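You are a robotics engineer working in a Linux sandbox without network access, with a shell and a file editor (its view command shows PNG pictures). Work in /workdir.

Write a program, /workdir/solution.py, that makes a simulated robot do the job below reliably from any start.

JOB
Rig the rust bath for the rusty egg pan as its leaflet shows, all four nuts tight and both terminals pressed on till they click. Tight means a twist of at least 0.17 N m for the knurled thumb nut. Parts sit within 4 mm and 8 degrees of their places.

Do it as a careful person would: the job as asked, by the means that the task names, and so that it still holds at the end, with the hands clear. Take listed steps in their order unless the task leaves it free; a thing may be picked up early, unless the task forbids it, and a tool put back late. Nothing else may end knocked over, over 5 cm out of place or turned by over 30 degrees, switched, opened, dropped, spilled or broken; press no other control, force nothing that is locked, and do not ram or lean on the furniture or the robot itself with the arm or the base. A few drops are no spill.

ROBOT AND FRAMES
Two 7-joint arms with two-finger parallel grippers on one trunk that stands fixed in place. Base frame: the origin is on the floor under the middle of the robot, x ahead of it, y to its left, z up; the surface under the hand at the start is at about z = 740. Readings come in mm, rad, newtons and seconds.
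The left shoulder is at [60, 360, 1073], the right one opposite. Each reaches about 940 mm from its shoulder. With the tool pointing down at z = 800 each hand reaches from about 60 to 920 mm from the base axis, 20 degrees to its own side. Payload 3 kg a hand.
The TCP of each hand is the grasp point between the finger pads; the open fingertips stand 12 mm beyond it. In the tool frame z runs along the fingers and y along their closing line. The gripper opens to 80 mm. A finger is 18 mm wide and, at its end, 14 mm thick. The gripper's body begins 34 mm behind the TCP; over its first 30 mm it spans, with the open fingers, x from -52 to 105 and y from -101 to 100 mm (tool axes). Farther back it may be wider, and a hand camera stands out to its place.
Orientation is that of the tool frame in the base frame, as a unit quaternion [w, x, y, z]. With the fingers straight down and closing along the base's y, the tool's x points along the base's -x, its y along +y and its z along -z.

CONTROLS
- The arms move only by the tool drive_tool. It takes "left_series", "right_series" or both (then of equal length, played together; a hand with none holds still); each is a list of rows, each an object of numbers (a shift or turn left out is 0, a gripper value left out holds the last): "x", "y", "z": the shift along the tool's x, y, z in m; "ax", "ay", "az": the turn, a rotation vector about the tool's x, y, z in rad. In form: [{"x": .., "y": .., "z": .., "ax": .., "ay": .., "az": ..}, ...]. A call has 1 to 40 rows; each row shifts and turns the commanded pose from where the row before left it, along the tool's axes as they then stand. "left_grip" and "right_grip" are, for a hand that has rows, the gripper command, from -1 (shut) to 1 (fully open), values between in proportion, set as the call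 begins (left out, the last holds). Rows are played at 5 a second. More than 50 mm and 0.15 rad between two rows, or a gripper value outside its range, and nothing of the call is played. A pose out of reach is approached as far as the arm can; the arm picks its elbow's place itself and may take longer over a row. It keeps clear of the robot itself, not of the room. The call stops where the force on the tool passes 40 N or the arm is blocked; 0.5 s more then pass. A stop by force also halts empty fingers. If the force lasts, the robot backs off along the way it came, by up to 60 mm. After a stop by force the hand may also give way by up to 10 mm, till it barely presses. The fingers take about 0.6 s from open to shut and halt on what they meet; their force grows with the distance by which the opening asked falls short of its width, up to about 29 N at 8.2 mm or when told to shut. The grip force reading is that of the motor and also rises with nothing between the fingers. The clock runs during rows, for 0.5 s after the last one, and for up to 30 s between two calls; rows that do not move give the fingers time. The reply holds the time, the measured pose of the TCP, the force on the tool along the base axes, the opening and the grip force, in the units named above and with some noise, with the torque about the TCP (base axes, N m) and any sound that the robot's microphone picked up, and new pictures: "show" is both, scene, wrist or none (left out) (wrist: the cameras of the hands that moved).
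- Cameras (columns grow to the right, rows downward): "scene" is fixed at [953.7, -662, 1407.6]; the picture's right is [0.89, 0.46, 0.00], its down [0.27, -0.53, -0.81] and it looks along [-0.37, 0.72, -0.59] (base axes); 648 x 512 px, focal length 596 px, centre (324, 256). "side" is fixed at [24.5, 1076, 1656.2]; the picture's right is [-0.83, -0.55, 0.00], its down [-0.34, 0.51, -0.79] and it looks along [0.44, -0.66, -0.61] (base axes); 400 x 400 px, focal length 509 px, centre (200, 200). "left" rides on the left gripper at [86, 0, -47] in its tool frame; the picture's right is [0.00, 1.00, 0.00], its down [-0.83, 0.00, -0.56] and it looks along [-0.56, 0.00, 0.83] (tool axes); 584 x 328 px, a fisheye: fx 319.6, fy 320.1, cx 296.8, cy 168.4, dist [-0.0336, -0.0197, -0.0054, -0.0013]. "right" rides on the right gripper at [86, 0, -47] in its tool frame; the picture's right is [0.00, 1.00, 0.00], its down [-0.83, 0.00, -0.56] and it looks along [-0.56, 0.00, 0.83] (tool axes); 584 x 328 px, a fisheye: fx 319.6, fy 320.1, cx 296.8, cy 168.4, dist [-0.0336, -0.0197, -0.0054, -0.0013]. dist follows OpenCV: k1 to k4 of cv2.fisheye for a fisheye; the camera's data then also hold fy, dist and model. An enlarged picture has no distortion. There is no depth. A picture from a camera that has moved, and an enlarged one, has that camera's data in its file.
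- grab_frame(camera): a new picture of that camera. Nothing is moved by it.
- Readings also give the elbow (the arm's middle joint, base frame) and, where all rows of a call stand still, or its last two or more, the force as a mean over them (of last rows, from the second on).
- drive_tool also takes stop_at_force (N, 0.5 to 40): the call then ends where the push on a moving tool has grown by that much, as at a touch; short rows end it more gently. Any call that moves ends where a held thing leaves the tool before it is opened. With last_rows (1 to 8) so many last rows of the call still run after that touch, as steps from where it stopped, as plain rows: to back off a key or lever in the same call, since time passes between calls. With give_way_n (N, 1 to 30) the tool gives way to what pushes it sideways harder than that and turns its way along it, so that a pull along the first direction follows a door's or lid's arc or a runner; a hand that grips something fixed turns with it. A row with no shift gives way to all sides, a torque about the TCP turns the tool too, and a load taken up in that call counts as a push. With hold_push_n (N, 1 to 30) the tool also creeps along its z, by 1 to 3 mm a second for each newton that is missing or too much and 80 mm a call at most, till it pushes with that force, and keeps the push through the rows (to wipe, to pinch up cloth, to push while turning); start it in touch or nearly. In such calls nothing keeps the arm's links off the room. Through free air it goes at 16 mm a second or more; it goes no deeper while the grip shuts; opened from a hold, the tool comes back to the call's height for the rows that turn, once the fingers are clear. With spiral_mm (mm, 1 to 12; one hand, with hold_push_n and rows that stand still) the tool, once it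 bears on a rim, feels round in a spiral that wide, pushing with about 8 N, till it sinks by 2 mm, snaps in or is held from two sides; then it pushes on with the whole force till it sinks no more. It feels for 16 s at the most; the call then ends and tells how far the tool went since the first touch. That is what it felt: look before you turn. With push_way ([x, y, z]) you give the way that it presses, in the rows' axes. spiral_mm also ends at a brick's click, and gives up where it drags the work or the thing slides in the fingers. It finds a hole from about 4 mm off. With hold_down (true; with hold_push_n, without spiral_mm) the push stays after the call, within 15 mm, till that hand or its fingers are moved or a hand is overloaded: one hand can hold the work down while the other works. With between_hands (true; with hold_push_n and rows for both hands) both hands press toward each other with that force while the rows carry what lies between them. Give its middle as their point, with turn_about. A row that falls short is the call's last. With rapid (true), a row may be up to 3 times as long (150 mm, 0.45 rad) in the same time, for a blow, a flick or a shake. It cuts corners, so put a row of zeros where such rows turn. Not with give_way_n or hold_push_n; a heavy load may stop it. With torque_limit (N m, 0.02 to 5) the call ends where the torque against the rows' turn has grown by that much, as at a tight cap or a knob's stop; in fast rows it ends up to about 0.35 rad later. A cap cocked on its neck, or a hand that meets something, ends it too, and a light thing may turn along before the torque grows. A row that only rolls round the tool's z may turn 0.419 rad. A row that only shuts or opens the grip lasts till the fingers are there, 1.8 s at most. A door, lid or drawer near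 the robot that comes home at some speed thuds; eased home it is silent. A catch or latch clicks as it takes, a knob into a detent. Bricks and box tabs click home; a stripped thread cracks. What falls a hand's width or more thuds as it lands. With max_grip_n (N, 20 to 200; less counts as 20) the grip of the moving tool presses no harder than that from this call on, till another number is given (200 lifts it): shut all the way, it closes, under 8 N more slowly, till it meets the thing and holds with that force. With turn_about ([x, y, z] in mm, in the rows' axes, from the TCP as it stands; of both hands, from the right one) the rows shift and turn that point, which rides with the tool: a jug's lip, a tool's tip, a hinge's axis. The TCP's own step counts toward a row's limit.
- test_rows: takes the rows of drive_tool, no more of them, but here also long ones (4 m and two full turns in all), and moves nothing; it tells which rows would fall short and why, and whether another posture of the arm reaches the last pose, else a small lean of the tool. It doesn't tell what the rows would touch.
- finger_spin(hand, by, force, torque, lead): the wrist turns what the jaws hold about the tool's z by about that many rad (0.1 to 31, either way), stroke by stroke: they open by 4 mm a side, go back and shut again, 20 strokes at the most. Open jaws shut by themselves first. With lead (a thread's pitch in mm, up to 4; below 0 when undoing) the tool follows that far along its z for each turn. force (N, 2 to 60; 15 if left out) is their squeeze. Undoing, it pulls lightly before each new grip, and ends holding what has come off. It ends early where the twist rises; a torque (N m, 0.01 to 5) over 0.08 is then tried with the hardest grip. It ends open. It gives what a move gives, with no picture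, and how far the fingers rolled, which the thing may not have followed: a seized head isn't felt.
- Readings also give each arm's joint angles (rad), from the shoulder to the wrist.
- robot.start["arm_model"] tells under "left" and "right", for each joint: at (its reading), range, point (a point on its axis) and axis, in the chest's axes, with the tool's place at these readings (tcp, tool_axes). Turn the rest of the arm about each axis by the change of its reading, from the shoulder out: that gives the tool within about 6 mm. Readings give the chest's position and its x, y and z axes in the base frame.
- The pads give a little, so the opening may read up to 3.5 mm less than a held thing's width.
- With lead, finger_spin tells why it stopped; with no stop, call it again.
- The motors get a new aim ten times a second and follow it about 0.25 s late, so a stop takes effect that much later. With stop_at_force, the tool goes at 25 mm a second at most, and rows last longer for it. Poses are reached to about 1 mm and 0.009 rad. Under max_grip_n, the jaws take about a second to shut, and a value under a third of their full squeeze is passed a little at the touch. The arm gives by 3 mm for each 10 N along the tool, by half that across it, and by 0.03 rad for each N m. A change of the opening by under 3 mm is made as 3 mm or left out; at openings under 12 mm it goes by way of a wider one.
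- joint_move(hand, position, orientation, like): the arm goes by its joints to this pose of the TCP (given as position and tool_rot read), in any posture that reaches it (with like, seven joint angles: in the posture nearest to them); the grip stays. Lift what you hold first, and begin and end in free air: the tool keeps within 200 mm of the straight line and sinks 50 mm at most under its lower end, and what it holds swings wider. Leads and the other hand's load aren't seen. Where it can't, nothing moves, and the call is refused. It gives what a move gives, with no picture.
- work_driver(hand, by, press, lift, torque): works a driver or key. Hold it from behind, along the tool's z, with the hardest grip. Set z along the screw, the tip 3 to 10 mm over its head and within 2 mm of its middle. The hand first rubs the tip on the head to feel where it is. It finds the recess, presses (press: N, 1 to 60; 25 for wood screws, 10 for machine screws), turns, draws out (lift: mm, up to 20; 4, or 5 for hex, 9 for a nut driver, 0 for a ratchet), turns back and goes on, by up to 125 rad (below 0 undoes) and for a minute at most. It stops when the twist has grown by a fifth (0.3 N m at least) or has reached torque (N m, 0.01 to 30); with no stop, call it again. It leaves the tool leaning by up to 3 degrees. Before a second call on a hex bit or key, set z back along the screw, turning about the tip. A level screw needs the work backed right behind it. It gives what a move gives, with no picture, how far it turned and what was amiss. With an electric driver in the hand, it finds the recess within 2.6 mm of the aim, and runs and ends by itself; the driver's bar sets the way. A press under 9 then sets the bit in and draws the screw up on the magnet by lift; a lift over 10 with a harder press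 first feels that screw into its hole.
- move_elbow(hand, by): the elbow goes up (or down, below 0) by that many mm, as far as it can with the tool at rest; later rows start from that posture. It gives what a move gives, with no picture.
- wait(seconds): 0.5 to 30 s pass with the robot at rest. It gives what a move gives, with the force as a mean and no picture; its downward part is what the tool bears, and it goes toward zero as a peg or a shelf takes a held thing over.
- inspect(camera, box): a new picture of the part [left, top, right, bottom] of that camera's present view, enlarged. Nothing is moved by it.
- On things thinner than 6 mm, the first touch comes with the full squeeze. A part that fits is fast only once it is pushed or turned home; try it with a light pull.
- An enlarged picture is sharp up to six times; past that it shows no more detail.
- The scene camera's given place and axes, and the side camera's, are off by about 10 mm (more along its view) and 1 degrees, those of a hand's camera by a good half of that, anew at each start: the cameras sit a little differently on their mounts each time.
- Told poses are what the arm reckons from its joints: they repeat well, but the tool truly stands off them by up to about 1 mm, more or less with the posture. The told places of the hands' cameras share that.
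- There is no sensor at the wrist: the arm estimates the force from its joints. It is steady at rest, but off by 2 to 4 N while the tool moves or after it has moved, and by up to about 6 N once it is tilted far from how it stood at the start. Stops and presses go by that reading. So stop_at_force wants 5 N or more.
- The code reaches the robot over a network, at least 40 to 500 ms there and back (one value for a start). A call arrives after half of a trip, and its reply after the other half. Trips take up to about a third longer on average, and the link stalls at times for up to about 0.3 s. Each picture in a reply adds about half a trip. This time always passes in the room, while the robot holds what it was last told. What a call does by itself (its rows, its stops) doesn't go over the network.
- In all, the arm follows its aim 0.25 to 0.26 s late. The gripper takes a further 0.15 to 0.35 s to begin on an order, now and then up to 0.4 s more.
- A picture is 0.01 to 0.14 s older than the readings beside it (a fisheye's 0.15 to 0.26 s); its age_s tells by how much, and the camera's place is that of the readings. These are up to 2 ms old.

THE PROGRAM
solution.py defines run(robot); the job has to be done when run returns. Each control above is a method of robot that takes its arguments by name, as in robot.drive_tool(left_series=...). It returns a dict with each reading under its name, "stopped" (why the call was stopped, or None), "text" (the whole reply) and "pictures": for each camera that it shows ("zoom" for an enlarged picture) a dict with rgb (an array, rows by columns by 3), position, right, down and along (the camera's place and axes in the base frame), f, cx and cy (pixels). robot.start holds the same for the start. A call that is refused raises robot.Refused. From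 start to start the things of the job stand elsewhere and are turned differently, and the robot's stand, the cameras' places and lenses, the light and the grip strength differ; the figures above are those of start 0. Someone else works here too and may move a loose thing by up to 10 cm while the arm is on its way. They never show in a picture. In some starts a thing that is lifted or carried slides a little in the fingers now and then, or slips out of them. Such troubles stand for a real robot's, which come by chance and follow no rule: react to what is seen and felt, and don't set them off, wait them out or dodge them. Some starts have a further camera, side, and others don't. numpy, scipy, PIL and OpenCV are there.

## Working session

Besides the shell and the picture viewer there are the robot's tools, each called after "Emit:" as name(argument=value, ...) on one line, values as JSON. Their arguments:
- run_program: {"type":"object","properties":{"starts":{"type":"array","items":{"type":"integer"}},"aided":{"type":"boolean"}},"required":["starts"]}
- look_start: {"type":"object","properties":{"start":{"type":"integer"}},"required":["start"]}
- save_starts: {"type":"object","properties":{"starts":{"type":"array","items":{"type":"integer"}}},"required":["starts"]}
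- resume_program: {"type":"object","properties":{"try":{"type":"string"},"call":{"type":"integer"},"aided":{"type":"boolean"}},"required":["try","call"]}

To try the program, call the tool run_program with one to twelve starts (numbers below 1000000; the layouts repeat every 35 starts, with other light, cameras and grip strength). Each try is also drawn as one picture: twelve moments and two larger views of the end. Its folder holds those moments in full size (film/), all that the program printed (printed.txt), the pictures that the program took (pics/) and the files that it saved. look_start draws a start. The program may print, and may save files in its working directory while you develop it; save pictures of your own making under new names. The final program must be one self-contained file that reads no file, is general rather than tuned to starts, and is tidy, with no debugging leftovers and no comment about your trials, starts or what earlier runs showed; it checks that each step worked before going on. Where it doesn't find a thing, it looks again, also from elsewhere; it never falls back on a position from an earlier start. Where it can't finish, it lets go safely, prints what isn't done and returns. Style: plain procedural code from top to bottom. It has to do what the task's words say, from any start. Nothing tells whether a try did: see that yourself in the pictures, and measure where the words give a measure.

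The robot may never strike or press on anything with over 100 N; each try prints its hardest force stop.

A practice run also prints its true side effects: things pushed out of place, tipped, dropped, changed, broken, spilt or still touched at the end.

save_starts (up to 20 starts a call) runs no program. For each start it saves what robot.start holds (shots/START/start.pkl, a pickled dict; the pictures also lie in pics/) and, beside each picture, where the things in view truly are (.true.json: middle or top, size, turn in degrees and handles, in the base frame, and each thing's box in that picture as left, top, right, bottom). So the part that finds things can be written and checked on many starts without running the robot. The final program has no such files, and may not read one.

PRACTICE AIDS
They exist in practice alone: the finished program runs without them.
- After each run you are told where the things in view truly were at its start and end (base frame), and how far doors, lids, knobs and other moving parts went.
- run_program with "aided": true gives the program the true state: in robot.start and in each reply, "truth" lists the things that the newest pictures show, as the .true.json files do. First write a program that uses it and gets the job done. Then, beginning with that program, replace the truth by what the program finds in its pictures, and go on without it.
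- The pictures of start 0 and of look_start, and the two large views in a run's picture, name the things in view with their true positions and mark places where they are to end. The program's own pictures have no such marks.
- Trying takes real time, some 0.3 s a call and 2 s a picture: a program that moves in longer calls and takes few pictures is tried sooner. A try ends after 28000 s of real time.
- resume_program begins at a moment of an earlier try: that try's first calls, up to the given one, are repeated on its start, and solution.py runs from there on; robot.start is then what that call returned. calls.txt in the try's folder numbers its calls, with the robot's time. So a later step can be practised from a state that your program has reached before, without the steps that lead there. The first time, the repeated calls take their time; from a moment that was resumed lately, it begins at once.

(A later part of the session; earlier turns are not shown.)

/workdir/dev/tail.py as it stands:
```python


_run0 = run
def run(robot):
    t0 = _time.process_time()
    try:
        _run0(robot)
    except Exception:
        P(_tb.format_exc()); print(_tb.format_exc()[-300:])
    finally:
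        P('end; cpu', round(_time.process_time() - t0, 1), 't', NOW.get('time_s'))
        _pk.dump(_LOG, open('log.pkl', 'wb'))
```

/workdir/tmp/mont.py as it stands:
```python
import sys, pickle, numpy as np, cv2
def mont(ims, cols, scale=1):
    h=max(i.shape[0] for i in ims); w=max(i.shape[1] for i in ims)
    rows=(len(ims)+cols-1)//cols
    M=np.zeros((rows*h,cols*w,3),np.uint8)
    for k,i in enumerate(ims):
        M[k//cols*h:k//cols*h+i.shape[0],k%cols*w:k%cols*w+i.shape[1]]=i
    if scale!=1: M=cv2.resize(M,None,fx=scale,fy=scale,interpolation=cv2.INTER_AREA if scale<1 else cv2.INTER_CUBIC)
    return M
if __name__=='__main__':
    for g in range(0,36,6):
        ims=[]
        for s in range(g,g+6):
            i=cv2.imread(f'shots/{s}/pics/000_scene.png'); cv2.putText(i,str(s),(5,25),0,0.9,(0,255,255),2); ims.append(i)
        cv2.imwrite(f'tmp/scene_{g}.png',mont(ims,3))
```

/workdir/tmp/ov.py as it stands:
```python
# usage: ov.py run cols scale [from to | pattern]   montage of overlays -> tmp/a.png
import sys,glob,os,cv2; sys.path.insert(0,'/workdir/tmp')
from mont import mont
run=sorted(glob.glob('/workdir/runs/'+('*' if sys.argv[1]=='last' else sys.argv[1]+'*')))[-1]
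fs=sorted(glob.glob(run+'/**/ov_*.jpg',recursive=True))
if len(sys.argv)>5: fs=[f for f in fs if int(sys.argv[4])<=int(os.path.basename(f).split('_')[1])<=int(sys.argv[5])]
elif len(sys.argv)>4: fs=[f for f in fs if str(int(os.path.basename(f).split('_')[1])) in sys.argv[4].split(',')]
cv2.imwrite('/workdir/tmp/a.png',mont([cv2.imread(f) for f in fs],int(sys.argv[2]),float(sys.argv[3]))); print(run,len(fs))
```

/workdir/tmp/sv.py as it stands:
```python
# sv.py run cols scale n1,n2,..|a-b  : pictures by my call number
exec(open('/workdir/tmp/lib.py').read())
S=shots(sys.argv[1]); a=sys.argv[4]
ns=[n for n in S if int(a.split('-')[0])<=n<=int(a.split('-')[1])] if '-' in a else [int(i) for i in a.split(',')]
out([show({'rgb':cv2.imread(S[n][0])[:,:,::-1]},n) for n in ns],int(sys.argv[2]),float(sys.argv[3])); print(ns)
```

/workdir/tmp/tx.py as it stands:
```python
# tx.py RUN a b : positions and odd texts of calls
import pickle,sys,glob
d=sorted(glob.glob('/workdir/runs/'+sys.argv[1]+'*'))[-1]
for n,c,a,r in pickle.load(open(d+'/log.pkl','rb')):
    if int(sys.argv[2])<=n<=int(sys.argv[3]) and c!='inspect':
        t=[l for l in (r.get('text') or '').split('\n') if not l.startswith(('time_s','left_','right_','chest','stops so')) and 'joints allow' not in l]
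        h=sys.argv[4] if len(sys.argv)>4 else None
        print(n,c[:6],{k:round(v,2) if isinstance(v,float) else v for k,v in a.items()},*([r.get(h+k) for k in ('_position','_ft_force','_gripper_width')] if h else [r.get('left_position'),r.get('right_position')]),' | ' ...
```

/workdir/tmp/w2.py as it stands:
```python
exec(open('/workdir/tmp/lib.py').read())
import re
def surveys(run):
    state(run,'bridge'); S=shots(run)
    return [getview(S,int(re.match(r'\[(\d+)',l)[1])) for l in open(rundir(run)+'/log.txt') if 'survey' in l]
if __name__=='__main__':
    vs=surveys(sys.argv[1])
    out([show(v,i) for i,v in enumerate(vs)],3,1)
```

View /workdir/tmp/a.png

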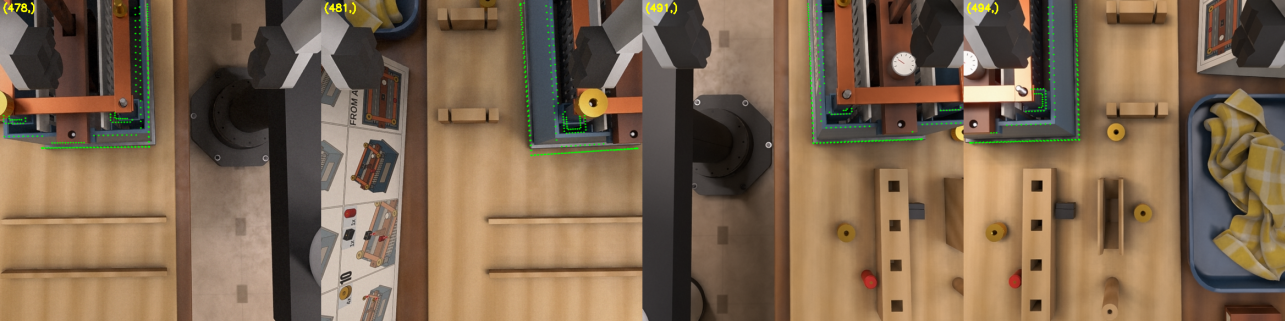

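```bash
cd /workdir && python3 tmp/tx.py 023_start30 822 833 right; python3 tmp/tx.py 023_start0 650 657 right;python3 tmp/tx.py 023_start0 686 692 right; python3 tmp/sv.py 023_start0 4 0.55 642-690; cp tmp/a.png tmp/b.png; ls runs/023_start30/ov_07[789]*; python3 tmp/ov.py 023_start30 4 0.5 772 791
```

```text
822 drive_ {} [698.9, -128.3, 887.7] [-1.9, 0.4, 0.3] 16.1 
823 drive_ {} [561.0, 207.1, 970.3] [-2.0, 0.1, 1.0] 16.1 
825 drive_ {} [560.4, 207.1, 965.6] [-1.5, -0.9, 1.8] 16.1 
826 drive_ {'stop_at_force': 8} [560.7, 206.8, 952.3] [-1.6, 0.2, 0.7] 16.1 
827 drive_ {'stop_at_force': 8} [560.5, 206.8, 946.6] [-2.6, -0.6, 0.8] 16.1 
829 drive_ {'hold_push_n': 28} [562.2, 207.0, 944.6] [-4.2, -5.3, 28.1] 16.1 heard: snap
830 drive_ {'right_grip': -0.45} [562.7, 207.2, 944.7] [-1.0, -0.3, 1.0] 22.3 
831 drive_ {} [561.2, 206.3, 988.1] [-1.4, -1.1, -0.5] 22.0 
832 drive_ {'right_grip': -0.22} [561.3, 206.4, 988.2] [-1.4, -1.4, -0.6] 31.0 
833 drive_ {} [560.7, 207.0, 1028.4] [-1.8, -0.3, -0.2] 31.0 
650 drive_ {} [561.1, 104.1, 965.1] [1.2, 0.1, 2.3] 16.0 
651 drive_ {'stop_at_force': 8} [560.7, 104.1, 961.3] [0.4, -0.1, 2.5] 16.0 stopped in row 6 (right hand): touch
653 drive_ {} [560.8, 104.1, 965.3] [0.4, -0.3, 0.9] 16.0 
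655 drive_ {} [560.7, 104.1, 965.3] [0.5, -0.1, 1.0] 16.0 
656 drive_ {'stop_at_force': 14} [561.3, 103.8, 961.2] [0.4, -0.4, 1.7] 16.0 stopped in row 6 (right hand): touch
686 drive_ {} [700.4, -230.1, 850.0] [0.8, 0.6, 0.9] 15.6 
687 drive_ {'stop_at_force': 7} [700.4, -230.1, 848.6] [0.0, 0.5, 4.1] 15.6 
688 drive_ {'stop_at_force': 7} [700.8, -230.0, 848.6] [0.9, 1.0, 0.9] 15.6 stopped in row 4 (right hand): touch
689 drive_ {} [700.3, -230.3, 850.9] [0.8, 1.2, 0.7] 15.6 
690 drive_ {} [701.3, -227.1, 849.8] [0.6, 1.4, 0.7] 15.6 
691 drive_ {'stop_at_force': 7} [701.4, -227.2, 848.5] [-0.3, 1.3, 4.4] 15.6 
692 drive_ {'stop_at_force': 7} [701.9, -227.2, 848.4] [0.5, 1.1, 0.5] 15.6 stopped in row 4 (right hand): touch
[644, 649, 652, 654, 657, 660, 662, 664, 667, 669, 672, 674, 677, 680, 682, 685]
runs/023_start30/ov_0772_017_0.jpg
runs/023_start30/ov_0772_017_1.jpg
runs/023_start30/ov_0783_018_0.jpg
runs/023_start30/ov_0783_018_1.jpg
runs/023_start30/ov_0791_019_0.jpg
runs/023_start30/ov_0791_019_1.jpg
/workdir/runs/023_start30 6
```

View /workdir/tmp/b.png

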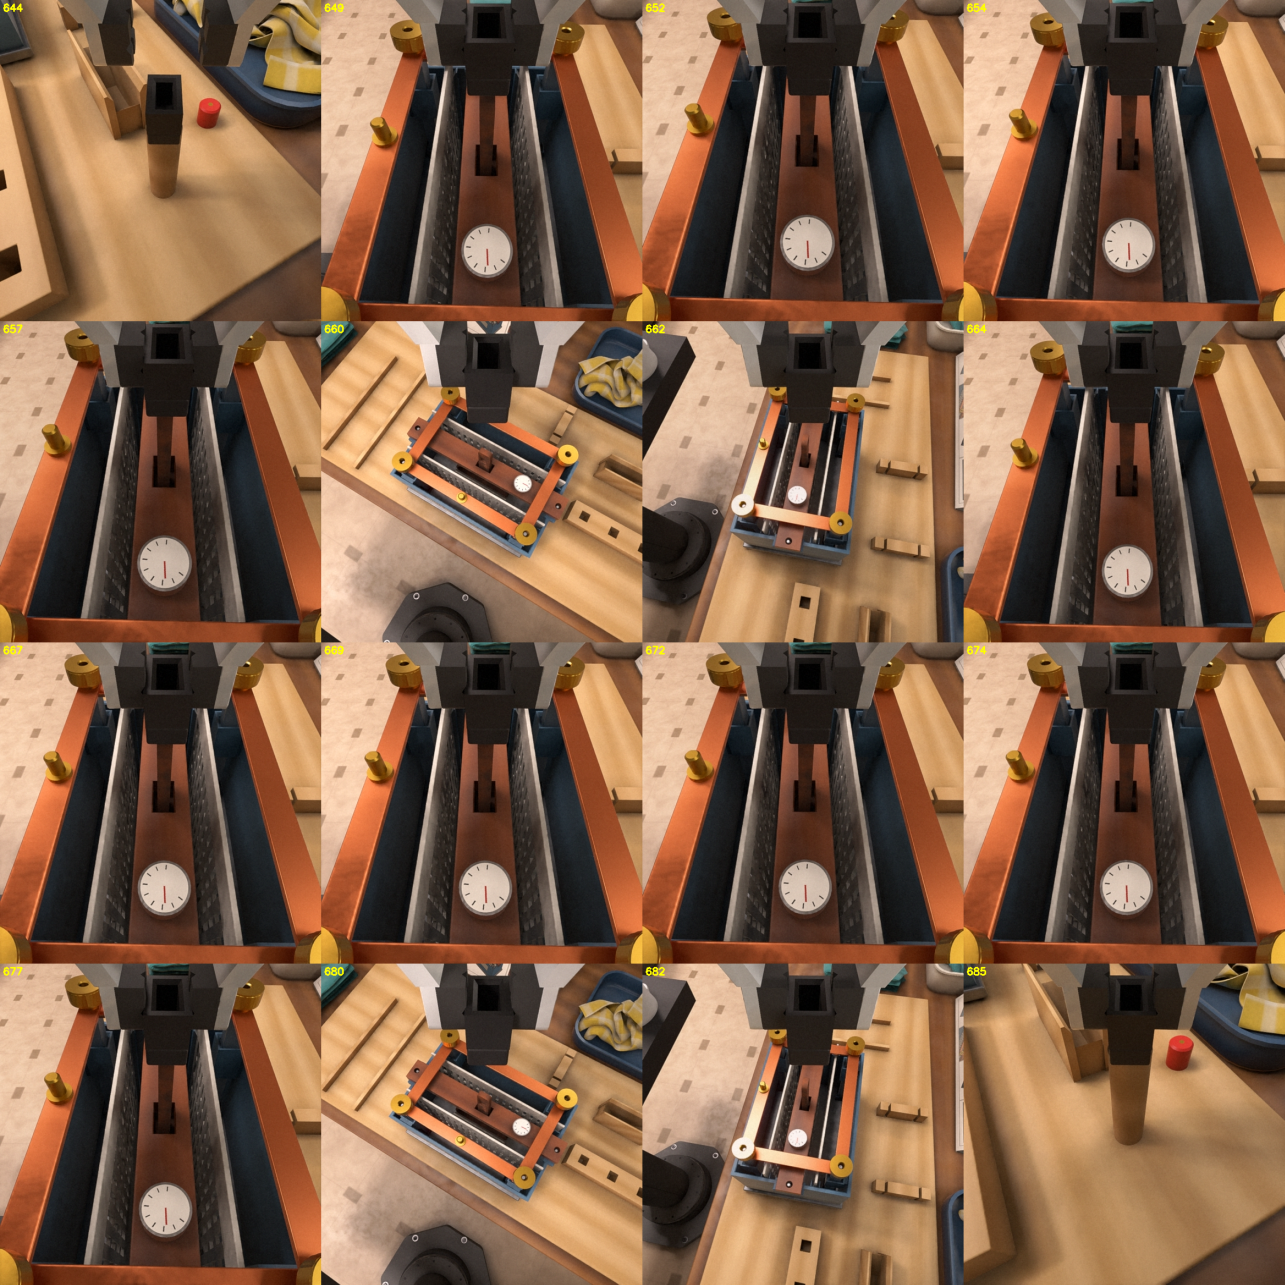

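View /workdir/tmp/a.png

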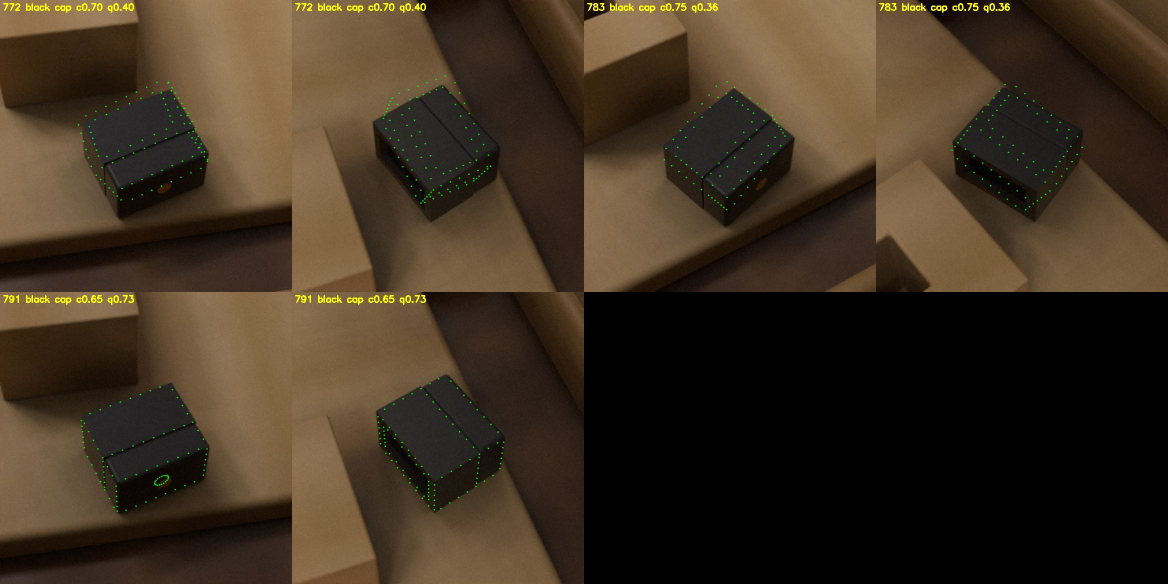

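```bash
cd /workdir && python3 tmp/ov.py 023_start0 4 0.5 599 619; ls runs/*/search_*.pkl | wc -l; cat tmp/w5.py | head -30
```

```text
/workdir/runs/023_start0 4
55
exec(open('/workdir/tmp/w2.py').read().split("if __name__")[0])
def world(run,stage):
    st=state(run,stage); lay_out_kit()
    for n,p in st['PARTS'].items():
        if n in PARTS: PARTS[n].update(pose=p['pose'],done=p.get('seated',p.get('done')))
ims=[]
for s in sys.argv[1:]:
    run=f'015_start{s}'; state(run,'tank'); lay_out_kit(); S=shots(run); ns=sorted(S)
    for h,k in (('left',ns[:4]),('right',ns[4:8])): TINT[h]=board_tint(h,[getview(S,n) for n in k])
    print(TINT)
    vs=surveys(run); world(run,'bridge')
    for v in vs[:4]:
        img=v['rgb'][:,:,::-1].copy()
        for name,col in (('nut 1',(255,0,0)),('red cap',(0,255,0)),('black cap',(0,255,255)),('thermometer',(0,0,255))):
            score=None
            for b in blobs(v,name):
                t=time.time(); cues=[cue_for(v,name)]; T=likely_poses(name,[v],cues,b)[0]; sc=overlap(name,[v],cues,T)
                print(s,name,np.round(b[:2]),f'{sc:.2f}',np.round(apply(T,heart_of(name)),1),np.round(T[:3,2],2),f'{time.time()-t:.1f}s')
                if sc>.3: draw(v,PARTS[name]['shape'],T,img,1,col)
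        ims.append(show(v,s,img))
out(ims,4,.75)
```

View /workdir/tmp/a.png

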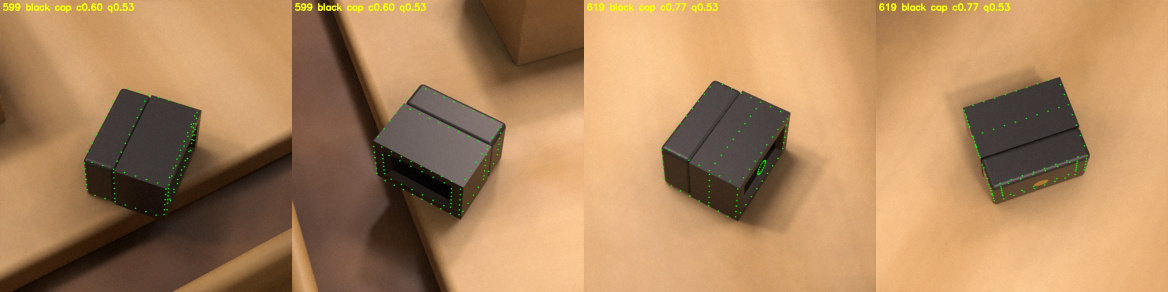

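```bash
cd /workdir && wc -l src/* && cat build.py && cat dev/hooks.py
```

```text
   83 src/00_head.py
  103 src/10_shapes.py
   56 src/15_kit.py
  158 src/20_vision.py
  103 src/25_world.py
  136 src/30_motion.py
  113 src/40_calibrate.py
  142 src/45_finding.py
  138 src/50_planning.py
  127 src/55_locating.py
  205 src/60_handling.py
   79 src/70_job.py
 1443 total
#!/usr/bin/env python3
"""build.py final | build.py dev [exp.py] [resume RUN STAGE] [k=v]"""
import sys, glob, base64, pickle
src = '\n\n'.join(open(f).read() for f in sorted(glob.glob('/workdir/src/*.py')))
a = sys.argv[1:]
if a[0] == 'dev':
    DEV = {}
    if 'resume' in a:
        i = a.index('resume'); run = sorted(glob.glob(f'/workdir/runs/{a[i+1]}*'))[-1]
        raw = open(glob.glob(f'{run}/**/state_{a[i+2]}.pkl', recursive=True)[0], 'rb').read()
        DEV.update(state=base64.b64encode(raw).decode(), stage=a[i+2])
        if 'TINT' not in pickle.loads(raw):
            g = {}; exec(open('/workdir/tmp/lib.py').read(), g); r = a[i+1]
            g['state'](r, 'tank'); g['lay_out_kit'](); S = g['shots'](r); ns = sorted(S)
            DEV['tint'] = {h: [float(t) for t in g['board_tint'](h, [g['getview'](S, n) for n in k])] for h, k in (('left', ns[:4]), ('right', ns[4:8]))}
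        print('try', run.split('/')[-1], 'call', pickle.loads(raw)['N'])
    DEV.update({s.split('=')[0]: eval(s.split('=')[1]) for s in a if '=' in s})
    src += open('/workdir/dev/hooks.py').read() + f'\nDEV = {DEV!r}\n'
    for s in a:
        if s.endswith('.py'): src += '\n' + open('/workdir/dev/' + s).read()
    src += open('/workdir/dev/tail.py').read()
compile(src, 'solution.py', 'exec')
open('/workdir/solution.py', 'w').write(src)


# ================= DEV HOOKS =================
import pickle as _pk, base64 as _b64, traceback as _tb, time as _time
np.set_printoptions(suppress=True, linewidth=200, precision=2)
_LOG = []; _N = [0]; _K = [0]
_STD = ('time_s', 'left_', 'right_', 'chest ')
_F = open('log.txt', 'w')
def P(*a):
    print(f'[{_N[0]}]', *a, file=_F, flush=True)
def SAY(*a):
    P(*a); print(f'[{_N[0]}]', *a)
def ps(T):
    return f'{np.round(T[:3,3],1)} {np.round(np.degrees(turn_of(T)),1)}'
_call0 = call
def call(control, **a):
    _N[0] += 1
    r = _call0(control, **a)
    rec = {k: v for k, v in r.items() if k not in ('pictures', 'text', 'truth')}
    rec['text'] = r.get('text')
    rec['pictures'] = {c: {k: v for k, v in p.items() if k != 'rgb'} for c, p in (r.get('pictures') or {}).items()}
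    _LOG.append((_N[0], control, {k: v for k, v in a.items() if not k.endswith('series')}, rec))
    extra = [l for l in (r.get('text') or '').split('\n') if l and not l.startswith(_STD) and 'joints allow' not in l and not l.startswith('stops so far')]
    if control not in ('inspect', 'test_rows', 'grab_frame') and extra and DEV.get('verbose', 1):
        P('  >', control, ' | '.join(extra).replace("the force on the tool changed by as much as was asked; the commanded pose now lies on the row's line, as far along as the tool got", 'touch')[:400])
    return r
def overlay(views, shape, pose, guess=None, tag=''):
    ims = []
    for view in views:
        img = view['rgb'][:, :, ::-1].copy()
        for T, col in ((guess, (255, 0, 255)), (pose, (0, 255, 0))):
            if T is None: continue
            e = visible_edges(view, shape, T)
            for u, v in project(view, apply(T, e[:, 0])):
                cv2.circle(img, (int(round(u * 8)), int(round(v * 8))), 7, col, -1, cv2.LINE_AA, 3)
        img = img[::-1, ::-1].copy()
        cv2.putText(img, f'{_N[0]} {tag}', (5, 20), 0, 0.6, (0, 255, 255), 2)
        ims.append(img)
    _K[0] += 1
    for i, img in enumerate(ims):
        cv2.imwrite(f'ov_{_N[0]:04d}_{_K[0]:03d}_{i}.jpg', img, [1, 88])
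def checkpoint(name):
    state = dict(AIM=AIM, BASE=BASE, MOUNT=MOUNT, TINT=TINT, NOW={k: v for k, v in NOW.items() if k not in ('truth', 'arm_model')},
                 PARTS={n: {k: v for k, v in p.items() if k not in ('shape', 'kind')} for n, p in PARTS.items()}, N=_N[0],
                 lens={h: {k: v for k, v in l.items() if k not in ('rgb', 'smooth')} for h, l in LINK['lens'].items()})
    _pk.dump(state, open(f'state_{name}.pkl', 'wb'))
    P('=== checkpoint', name, 't', NOW.get('time_s'))
def restore(robot):
    state = _pk.loads(_b64.b64decode(DEV['state']))
    AIM.update(state['AIM']); BASE.update(state['BASE']); MOUNT.update(state['MOUNT']); NOW.update(state['NOW'])
    if 'lay_out_kit' in globals(): lay_out_kit()
    for n, p in state['PARTS'].items():
        if n in PARTS:
            PARTS[n].update({k: p[k] for k in ('pose', 'hand', 'grip', 'size', 'done', 'taker') if k in p})
            if 'seated' in p: PARTS[n]['done'] = p['seated']
    for n in loose_parts(): PARTS[n]['stand'] = PARTS['post']['pose'] @ inv(POST_TOP) @ PARTS[n]['stand']
    TINT.update(state.get('TINT') or DEV['tint'])
    _N[0] = state['N']; LINK.update(robot=robot, lens=state['lens'])
    NOW.update({k: v for k, v in robot.start.items() if k != 'pictures'})
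def truth_of(name):
    """nearest true thing of that kind: centre in the tank frame by the true origin"""
    return None
if 'fit_part' in globals():
    _fp0 = fit_part
    def fit_part(name, views, guess, spread, *a, **k):
        import sys as _s
        T, q = _fp0(name, views, guess, spread, *a, **k)
        who = _s._getframe(1).f_code.co_name
        piv = k.get('pivot'); piv = guess if piv is None else piv
        if who == 'refined' and _s._getframe(2).f_code.co_name != 'examine' or name == 'tank': return T, q
        if not DEV.get('quiet'):
            P(f'{who}: {name} q={q:.2f} {ps(T)} d={ps(inv(piv) @ T @ inv(guess) @ piv)}', *[ps(v['error']) for v in views if 'error' in v])
        if q < DEV.get('ovq', 0): overlay([among(v, name) for v in views], PARTS[name]['shape'], T, guess, f'{name} {q:.2f}')
        return T, q

_sp0 = search_pose
def search_pose(name, views, place):
    T, c, q = _sp0(name, views, place)
    P(f'search: {name} cover={c:.2f} q={q:.2f} heart={np.round(apply(T, heart_of(name)), 1)} axis={np.round(T[:3, 2], 2)} from={np.round(place)}')
    if DEV.get('ovs', 1): overlay([among(v, name) for v in views], PARTS[name]['shape'], T, None, f'{name} c{c:.2f} q{q:.2f}')
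    _pk.dump(dict(name=name, place=place, result=T, poses={n: (p['pose'], p['done']) for n, p in PARTS.items()},
                  views=[dict({k: x for k, x in v.items() if k != 'smooth'}, rgb=cv2.imencode('.png', v['rgb'])[1]) for v in views]), open(f'search_{_N[0]:04d}.pkl', 'wb'))
    return T, c, q
_si0 = sightings
def sightings(name, views):
    r = _si0(name, views)
    P('sightings', name, *[np.round(apply(T, heart_of(name))) for T in r])
    return r
_plan0=plan
def plan(name):
    t=_time.process_time(); w=_plan0(name); part=PARTS[name]
    if w: P('PLAN',name,part['taker'],'size',w[1],'seat' if w[3] else np.round(w[2][:3,3]),'pick',ps(part['pose']@w[0]),'lean',round(180-tilt_of(part['pose']@w[0])),round(180-tilt_of(w[2]@w[0])),f'{_time.process_time()-t:.1f}s')
    return w
_pd0=plan_drag
def plan_drag(name):
    s,w=_pd0(name); P('DRAG',name,ps(s),'lean',round(180-tilt_of(s)),w); return s,w
_lg0=let_go
def let_go(name):
    h=PARTS[name]['hand']; P('let go',name,ps(pose_of(name)),'lean',round(180-tilt_of(tool(h))),'w',width(h),'F',NOW[h+'_ft_force']); _lg0(name)
_adv0=advance
def advance(name):
    P('--- advance',name,'t',NOW['time_s'])
    try: _adv0(name)
    except Trouble as e: P('TROUBLE',e); raise
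_ft0=follow_tank
def follow_tank(hand):
    _ft0(hand); P('follow_tank',ps(PARTS['tank']['pose']))
_in0=install
def install(name):
    _in0(name); checkpoint(name.replace(' ',''))
```

```bash
cd /workdir && cat src/00_head* src/10_shapes* src/15_kit*
```

```text
"""Rigs the rust bath for the egg pan as its leaflet shows.

Lengths are in mm. Poses are 4 x 4 matrices in the tank's frame: the origin lies on the board under the
middle of the tank, x points away from the tank's label, y along the tank to the left, z up.
"""
import itertools
import math

import cv2
import numpy as np
from numpy.linalg import inv, norm
from scipy.spatial.transform import Rotation

OTHER = {'left': 'right', 'right': 'left'}
SIDE = {'left': 1, 'right': -1}

LINK = {}       # the robot itself
NOW = {}        # the newest readings
AIM = {}        # per hand: the commanded pose in the base frame
BASE = {}       # per hand: the tank's frame in the base frame, as that arm reckons it
MOUNT = {}      # per hand: how its camera truly sits off its told place
TINT = {}       # per hand: the board's colour in its camera
PARTS = {}      # per part: its shape, its last known pose and the hand that holds it


class Trouble(Exception):
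    """A step did not work."""


# ---------------------------------------------------------------- poses

def frame(place=(0, 0, 0), turn=(0, 0, 0)):
    pose = np.eye(4)
    pose[:3, :3] = cv2.Rodrigues(np.array(turn, float))[0]
    pose[:3, 3] = place
    return pose


def shift(x=0.0, y=0.0, z=0.0):
    return frame((x, y, z))


def spin(axis, degrees):
    return frame(turn=math.radians(degrees) * np.eye(3)['xyz'.index(axis)])


def apply(pose, points):
    return np.asarray(points, float) @ pose[:3, :3].T + pose[:3, 3]


def placed_at(poses, points):
    return points @ poses[:, :3, :3].transpose(0, 2, 1) + poses[:, None, :3, 3]


def turn_of(pose):
    return Rotation.from_matrix(pose[:3, :3]).as_rotvec()


def unit(vectors):
    return vectors / (norm(vectors, axis=-1, keepdims=True) + 1e-12)


def swing(a, b):
    """The least turn that takes direction a to direction b, as a rotation vector."""
    axis = np.cross(a, b)
    return unit(axis + [1e-12, 0, 0]) * math.atan2(norm(axis), np.dot(a, b))


def tilt_of(pose):
    return math.degrees(math.acos(np.clip(pose[2, 2], -1, 1)))


def downward(place=(0, 0, 0), yaw=0.0, pitch=0.0):
    """A tool pose. At yaw 0 the camera is on the robot's side; pitch lowers the camera's side of the hand."""
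    return frame(place) @ spin('z', yaw) @ spin('y', 180 - pitch)


def lean_and_yaw(hand, pose):
    """Splits a tool's orientation into its lean from the vertical and its yaw within that wrist's range."""
    lean = swing([0, 0, -1], pose[:3, 2])
    level = frame(turn=-lean) @ pose
    least = -180 - 65 * SIDE[hand]
    return lean, (math.degrees(math.atan2(-level[1, 0], -level[0, 0])) - least) % 360 + least
# ---------------------------------------------------------------- shapes
# A shape has solids (pose, half sizes, round or not) and points along its edges.
# An edge point is a row of four vectors: its place, the edge's direction and the normals of the two faces.

def straight_edge(a, b, first, second):
    count = int(np.clip(norm(b - a) / 3, 6, 30))
    places = a + np.linspace(0.1, 0.9, count)[:, None] * (b - a) if count < 10 else np.linspace(a, b, count + 2)[1:-1]
    return np.array([[p, unit(b - a), first, second] for p in places])


def round_edge(radius, z, facing):
    angles = np.linspace(0, 2 * np.pi, int(np.clip(4 * radius, 20, 72)), endpoint=False)
    out = np.column_stack([np.cos(angles), np.sin(angles), 0 * angles])
    return np.array([[radius * n + [0, 0, z], [-n[1], n[0], 0], [0, 0, facing], n] for n in out])


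def moved(shape, pose):
    edges = shape['edges'] @ pose[:3, :3].T
    edges[:, 0] += pose[:3, 3]
    return {'solids': [(pose @ at, half, is_round) for at, half, is_round in shape['solids']], 'edges': edges}


def joined(*shapes):
    return {'solids': [solid for shape in shapes for solid in shape['solids']],
            'edges': np.concatenate([shape['edges'] for shape in shapes])}


def block(x, y, z):
    """A box between the given pairs of limits."""
    low, high = np.sort([x, y, z], axis=1).T.astype(float)
    half, axes, edges = (high - low) / 2, np.eye(3), []
    for k, i, j in itertools.product(range(3), (-1, 1), (-1, 1)):
        first, second = i * axes[k - 1], j * axes[k - 2]
        middle = (first + second) * half
        edges.append(straight_edge(middle - axes[k] * half, middle + axes[k] * half, first, second))
    return moved({'solids': [(np.eye(4), half, False)], 'edges': np.concatenate(edges)}, frame((low + high) / 2))


def rod(diameter, z, x=0.0, y=0.0):
    """An upright cylinder between the given pair of heights."""
    radius, half = diameter / 2, (z[1] - z[0]) / 2
    edges = np.concatenate([round_edge(radius, half, 1), round_edge(radius, -half, -1)])
    return moved({'solids': [(np.eye(4), np.array([radius, radius, half]), True)], 'edges': edges}, shift(x, y, z[0] + half))


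def opening(size, z, x=0.0, y=0.0, facing=1):
    """The rim of a round or rectangular hole in a level face."""
    if np.isscalar(size):
        edges = round_edge(size / 2, 0, facing)
    else:
        corners = np.array([[1, 1, 0], [-1, 1, 0], [-1, -1, 0], [1, -1, 0]]) * [size[0] / 2, size[1] / 2, 0]
        edges = np.concatenate([straight_edge(corners[k - 1], corners[k], [0, 0, facing], [0, 0, facing]) for k in range(4)])
    edges[:, 3] = edges[:, 2]
    return moved({'solids': [], 'edges': edges}, shift(x, y, z))


def mere_bulk(shape):
    return dict(shape, edges=shape['edges'][:0])


def mere_edges(shape, keep=None):
    return {'solids': [], 'edges': shape['edges'] if keep is None else shape['edges'][keep(*shape['edges'][:, 0].T)]}


def around(size, middle=0.0):
    return middle - size / 2, middle + size / 2


def hidden(points, eye, solids, swell=0.0):
    """Which of the points the solids hide from the eye."""
    result = np.zeros(len(points), bool)
    for at, half, is_round in solids:
        half = half + swell
        start = (points - at[:3, 3]) @ at[:3, :3]
        way = (eye - points) @ at[:3, :3] + 1e-9
        first, last = np.sort([(-half - start) / way, (half - start) / way], axis=0)
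        enter, leave = np.maximum(first.max(1), 0), np.minimum(last.min(1), 1)
        if is_round:
            nearest = np.clip(-(start[:, :2] * way[:, :2]).sum(1) / (way[:, :2] ** 2).sum(1), enter, leave)
            leave = np.where(norm(start[:, :2] + nearest[:, None] * way[:, :2], axis=1) < half[0], leave, -1)
        result |= enter < leave
    return result


def inside(points, solids):
    return hidden(points, points, solids)


def skin(solids, spacing):
    """Points all over the faces of the solids."""
    found = []
    for (at, half, is_round), k in itertools.product(solids, range(3)):
        lines = [np.linspace(-size, size, 2 if j == k else int(2 * size / spacing) + 2) for j, size in enumerate(half)]
        points = np.stack(np.meshgrid(*lines), -1).reshape(-1, 3)
        if is_round:
            points[:, :2] = unit(points[:, :2]) * np.abs(points[:, :2]).max(1, keepdims=True)
        found.append(apply(at, points))
    return np.concatenate(found)


def apart(shape, first, second):
    """How far the shape's points lie apart at the two poses, at the most."""
    return norm(apply(first, shape['edges'][:, 0]) - apply(second, shape['edges'][:, 0]), axis=1).max()
# ---------------------------------------------------------------- the kit and the hand

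RIM = 120.0
CORNERS = [(58, 90), (-58, 90), (58, -90), (-58, -90)]
SIGNS = (1, -1)

TANK_BODY = block(around(158.2), around(232.1), (6, RIM))
TANK_RIM = mere_edges(TANK_BODY, lambda x, y, z: (z > RIM - 1) & (abs(x) > 23))
TANK = joined(
    TANK_RIM,
    mere_edges(opening((148.5, 222), RIM), lambda x, y, z: (abs(y) < 75)),
    *[opening((23.7, 23.7), RIM, x, y) for x, y in CORNERS],
    *[opening((15, 15), RIM - 2.6, x, y) for x, y in CORNERS],
    *[mere_edges(opening((40, 15.4), RIM, 0, s * 116), lambda x, y, z: abs(y) > 123) for s in SIGNS],
    *[mere_bulk(block((s * 74.3, s * 79), around(232), (0, RIM))) for s in SIGNS],
    *[mere_bulk(block(around(158), (s * 111, s * 116), (0, RIM))) for s in SIGNS])
TANK_FOOT = block(around(166), around(242), (0, 6))
TANK_FITTINGS = joined(TANK_FOOT, *[block((s * 11, s * 14.5), around(104), (0, 60)) for s in SIGNS],
                       *[block(around(23.7, x), around(23.7, y), (90, RIM - 3.5)) for x, y in CORNERS])

TOLD_CAMERA = shift(85.7, 0, -47.1) @ spin('y', -34.21) @ spin('z', 90)
PAD = joined(*[{'solids': [], 'edges': straight_edge(np.array(a), np.array(b), first, second)} for a, b, first, second in (
    ((8.7, 9.4, -4.5), (8.7, 9.4, 9.5), (1, 0, 0), (0, 1, 0)),
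    ((8.7, 8.5, 9.9), (8.7, 1, 9.9), (1, 0, 0), (0, 0, 1)),
    ((-8, 8.75, -5), (8, 8.75, -5), (0, 0, -1), (0, 1, 1)),
    ((-8.7, 2.5, -5.35), (-8.7, 8, -5.35), (0, 0, -1), (-1, 0, 0)))])
FINGER = joined(block(around(17.4), (0, 13.5), (-5, 12)), block(around(19), (3, 19), (-14, -5)), block(around(21), (3, 26), (-36, -14)))
PALM = joined(block(around(39), around(202), (-62, -34)), block(around(49), around(202), (-135, -62)),
              block(around(62), around(80), (-110, -78)), block((-52, -25), around(38), (-82, -45)),
              moved(block(around(25), around(44), around(25)), shift(86.3, 0, -65.5) @ spin('y', -34)),
              moved(block(around(60), around(16), around(9)), shift(53, 0, -82) @ spin('y', -21)),
              block(around(70), (-90, 0), (-152, -105)), rod(90, (-165, -105)), rod(120, (-300, -165)))


def both_fingers(shape, width):
    one = moved(shape, shift(y=width / 2))
    return joined(one, moved(one, np.diag([1.0, -1, 1, 1])))


PAN = joined(moved(joined(rod(99, around(19)), opening(93, -9.5, facing=-1)), shift(z=49.3) @ spin('y', 90)),
             mere_edges(moved(rod(16.6, around(8)), shift(z=163.2) @ spin('y', 90)), lambda x, y, z: z > 163),
             mere_edges(block(around(8), around(16.6), (98, 163)), lambda x, y, z: abs(z - 130.5) < 32),
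             mere_bulk(block(around(8), around(16.6), (97, 168))))
SCREEN = block(around(3), around(220), (0, 124))
ANODE = joined(block(around(14), around(14), (0, 132)), rod(6, (132, 146.5)))
BRIDGE = joined(block(around(32), around(250), (0, 12)), opening((14, 24), 12), opening(18, 12, y=-59.5), opening(7, 12, y=-59.5),
                *[opening(8.3, 12, y=s * 116) for s in SIGNS])
SHORT_LINK, LONG_LINK = (joined(block(around(16), around(2 * half + 18), (0, 3)), *[opening(9, 3, y=s * half) for s in SIGNS])
                         for half in (58, 90))
TERMINAL_LINK = joined(LONG_LINK, rod(14, (3, 5.5)), rod(8, (5.5, 17.5)))
THERMOMETER = joined(rod(24, (68, 81)), rod(3.6, (5, 68)), mere_bulk(rod(1.5, (0, 5))))
NUT = joined(rod(25.5, (5, 16)), rod(14, (0, 5)), opening(8, 16), opening(8, 0, facing=-1))
RED_CAP = joined(rod(19, (0, 20.4)), mere_bulk(rod(15, (20, 21.8))), opening(16, 21.8), opening(4, 21.8), opening(9.5, 0, facing=-1))
BLACK_CAP = joined(block(around(16.2), around(25.6), (0, 22)), opening(4, 22), opening((11.5, 20.5), 0, facing=-1),
                   mere_edges(block(around(16.2), around(25.6), (0, 14)), lambda x, y, z: z > 13.9))
POST = joined(rod(20, (-72, 0)), opening(7.5, 0))
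```

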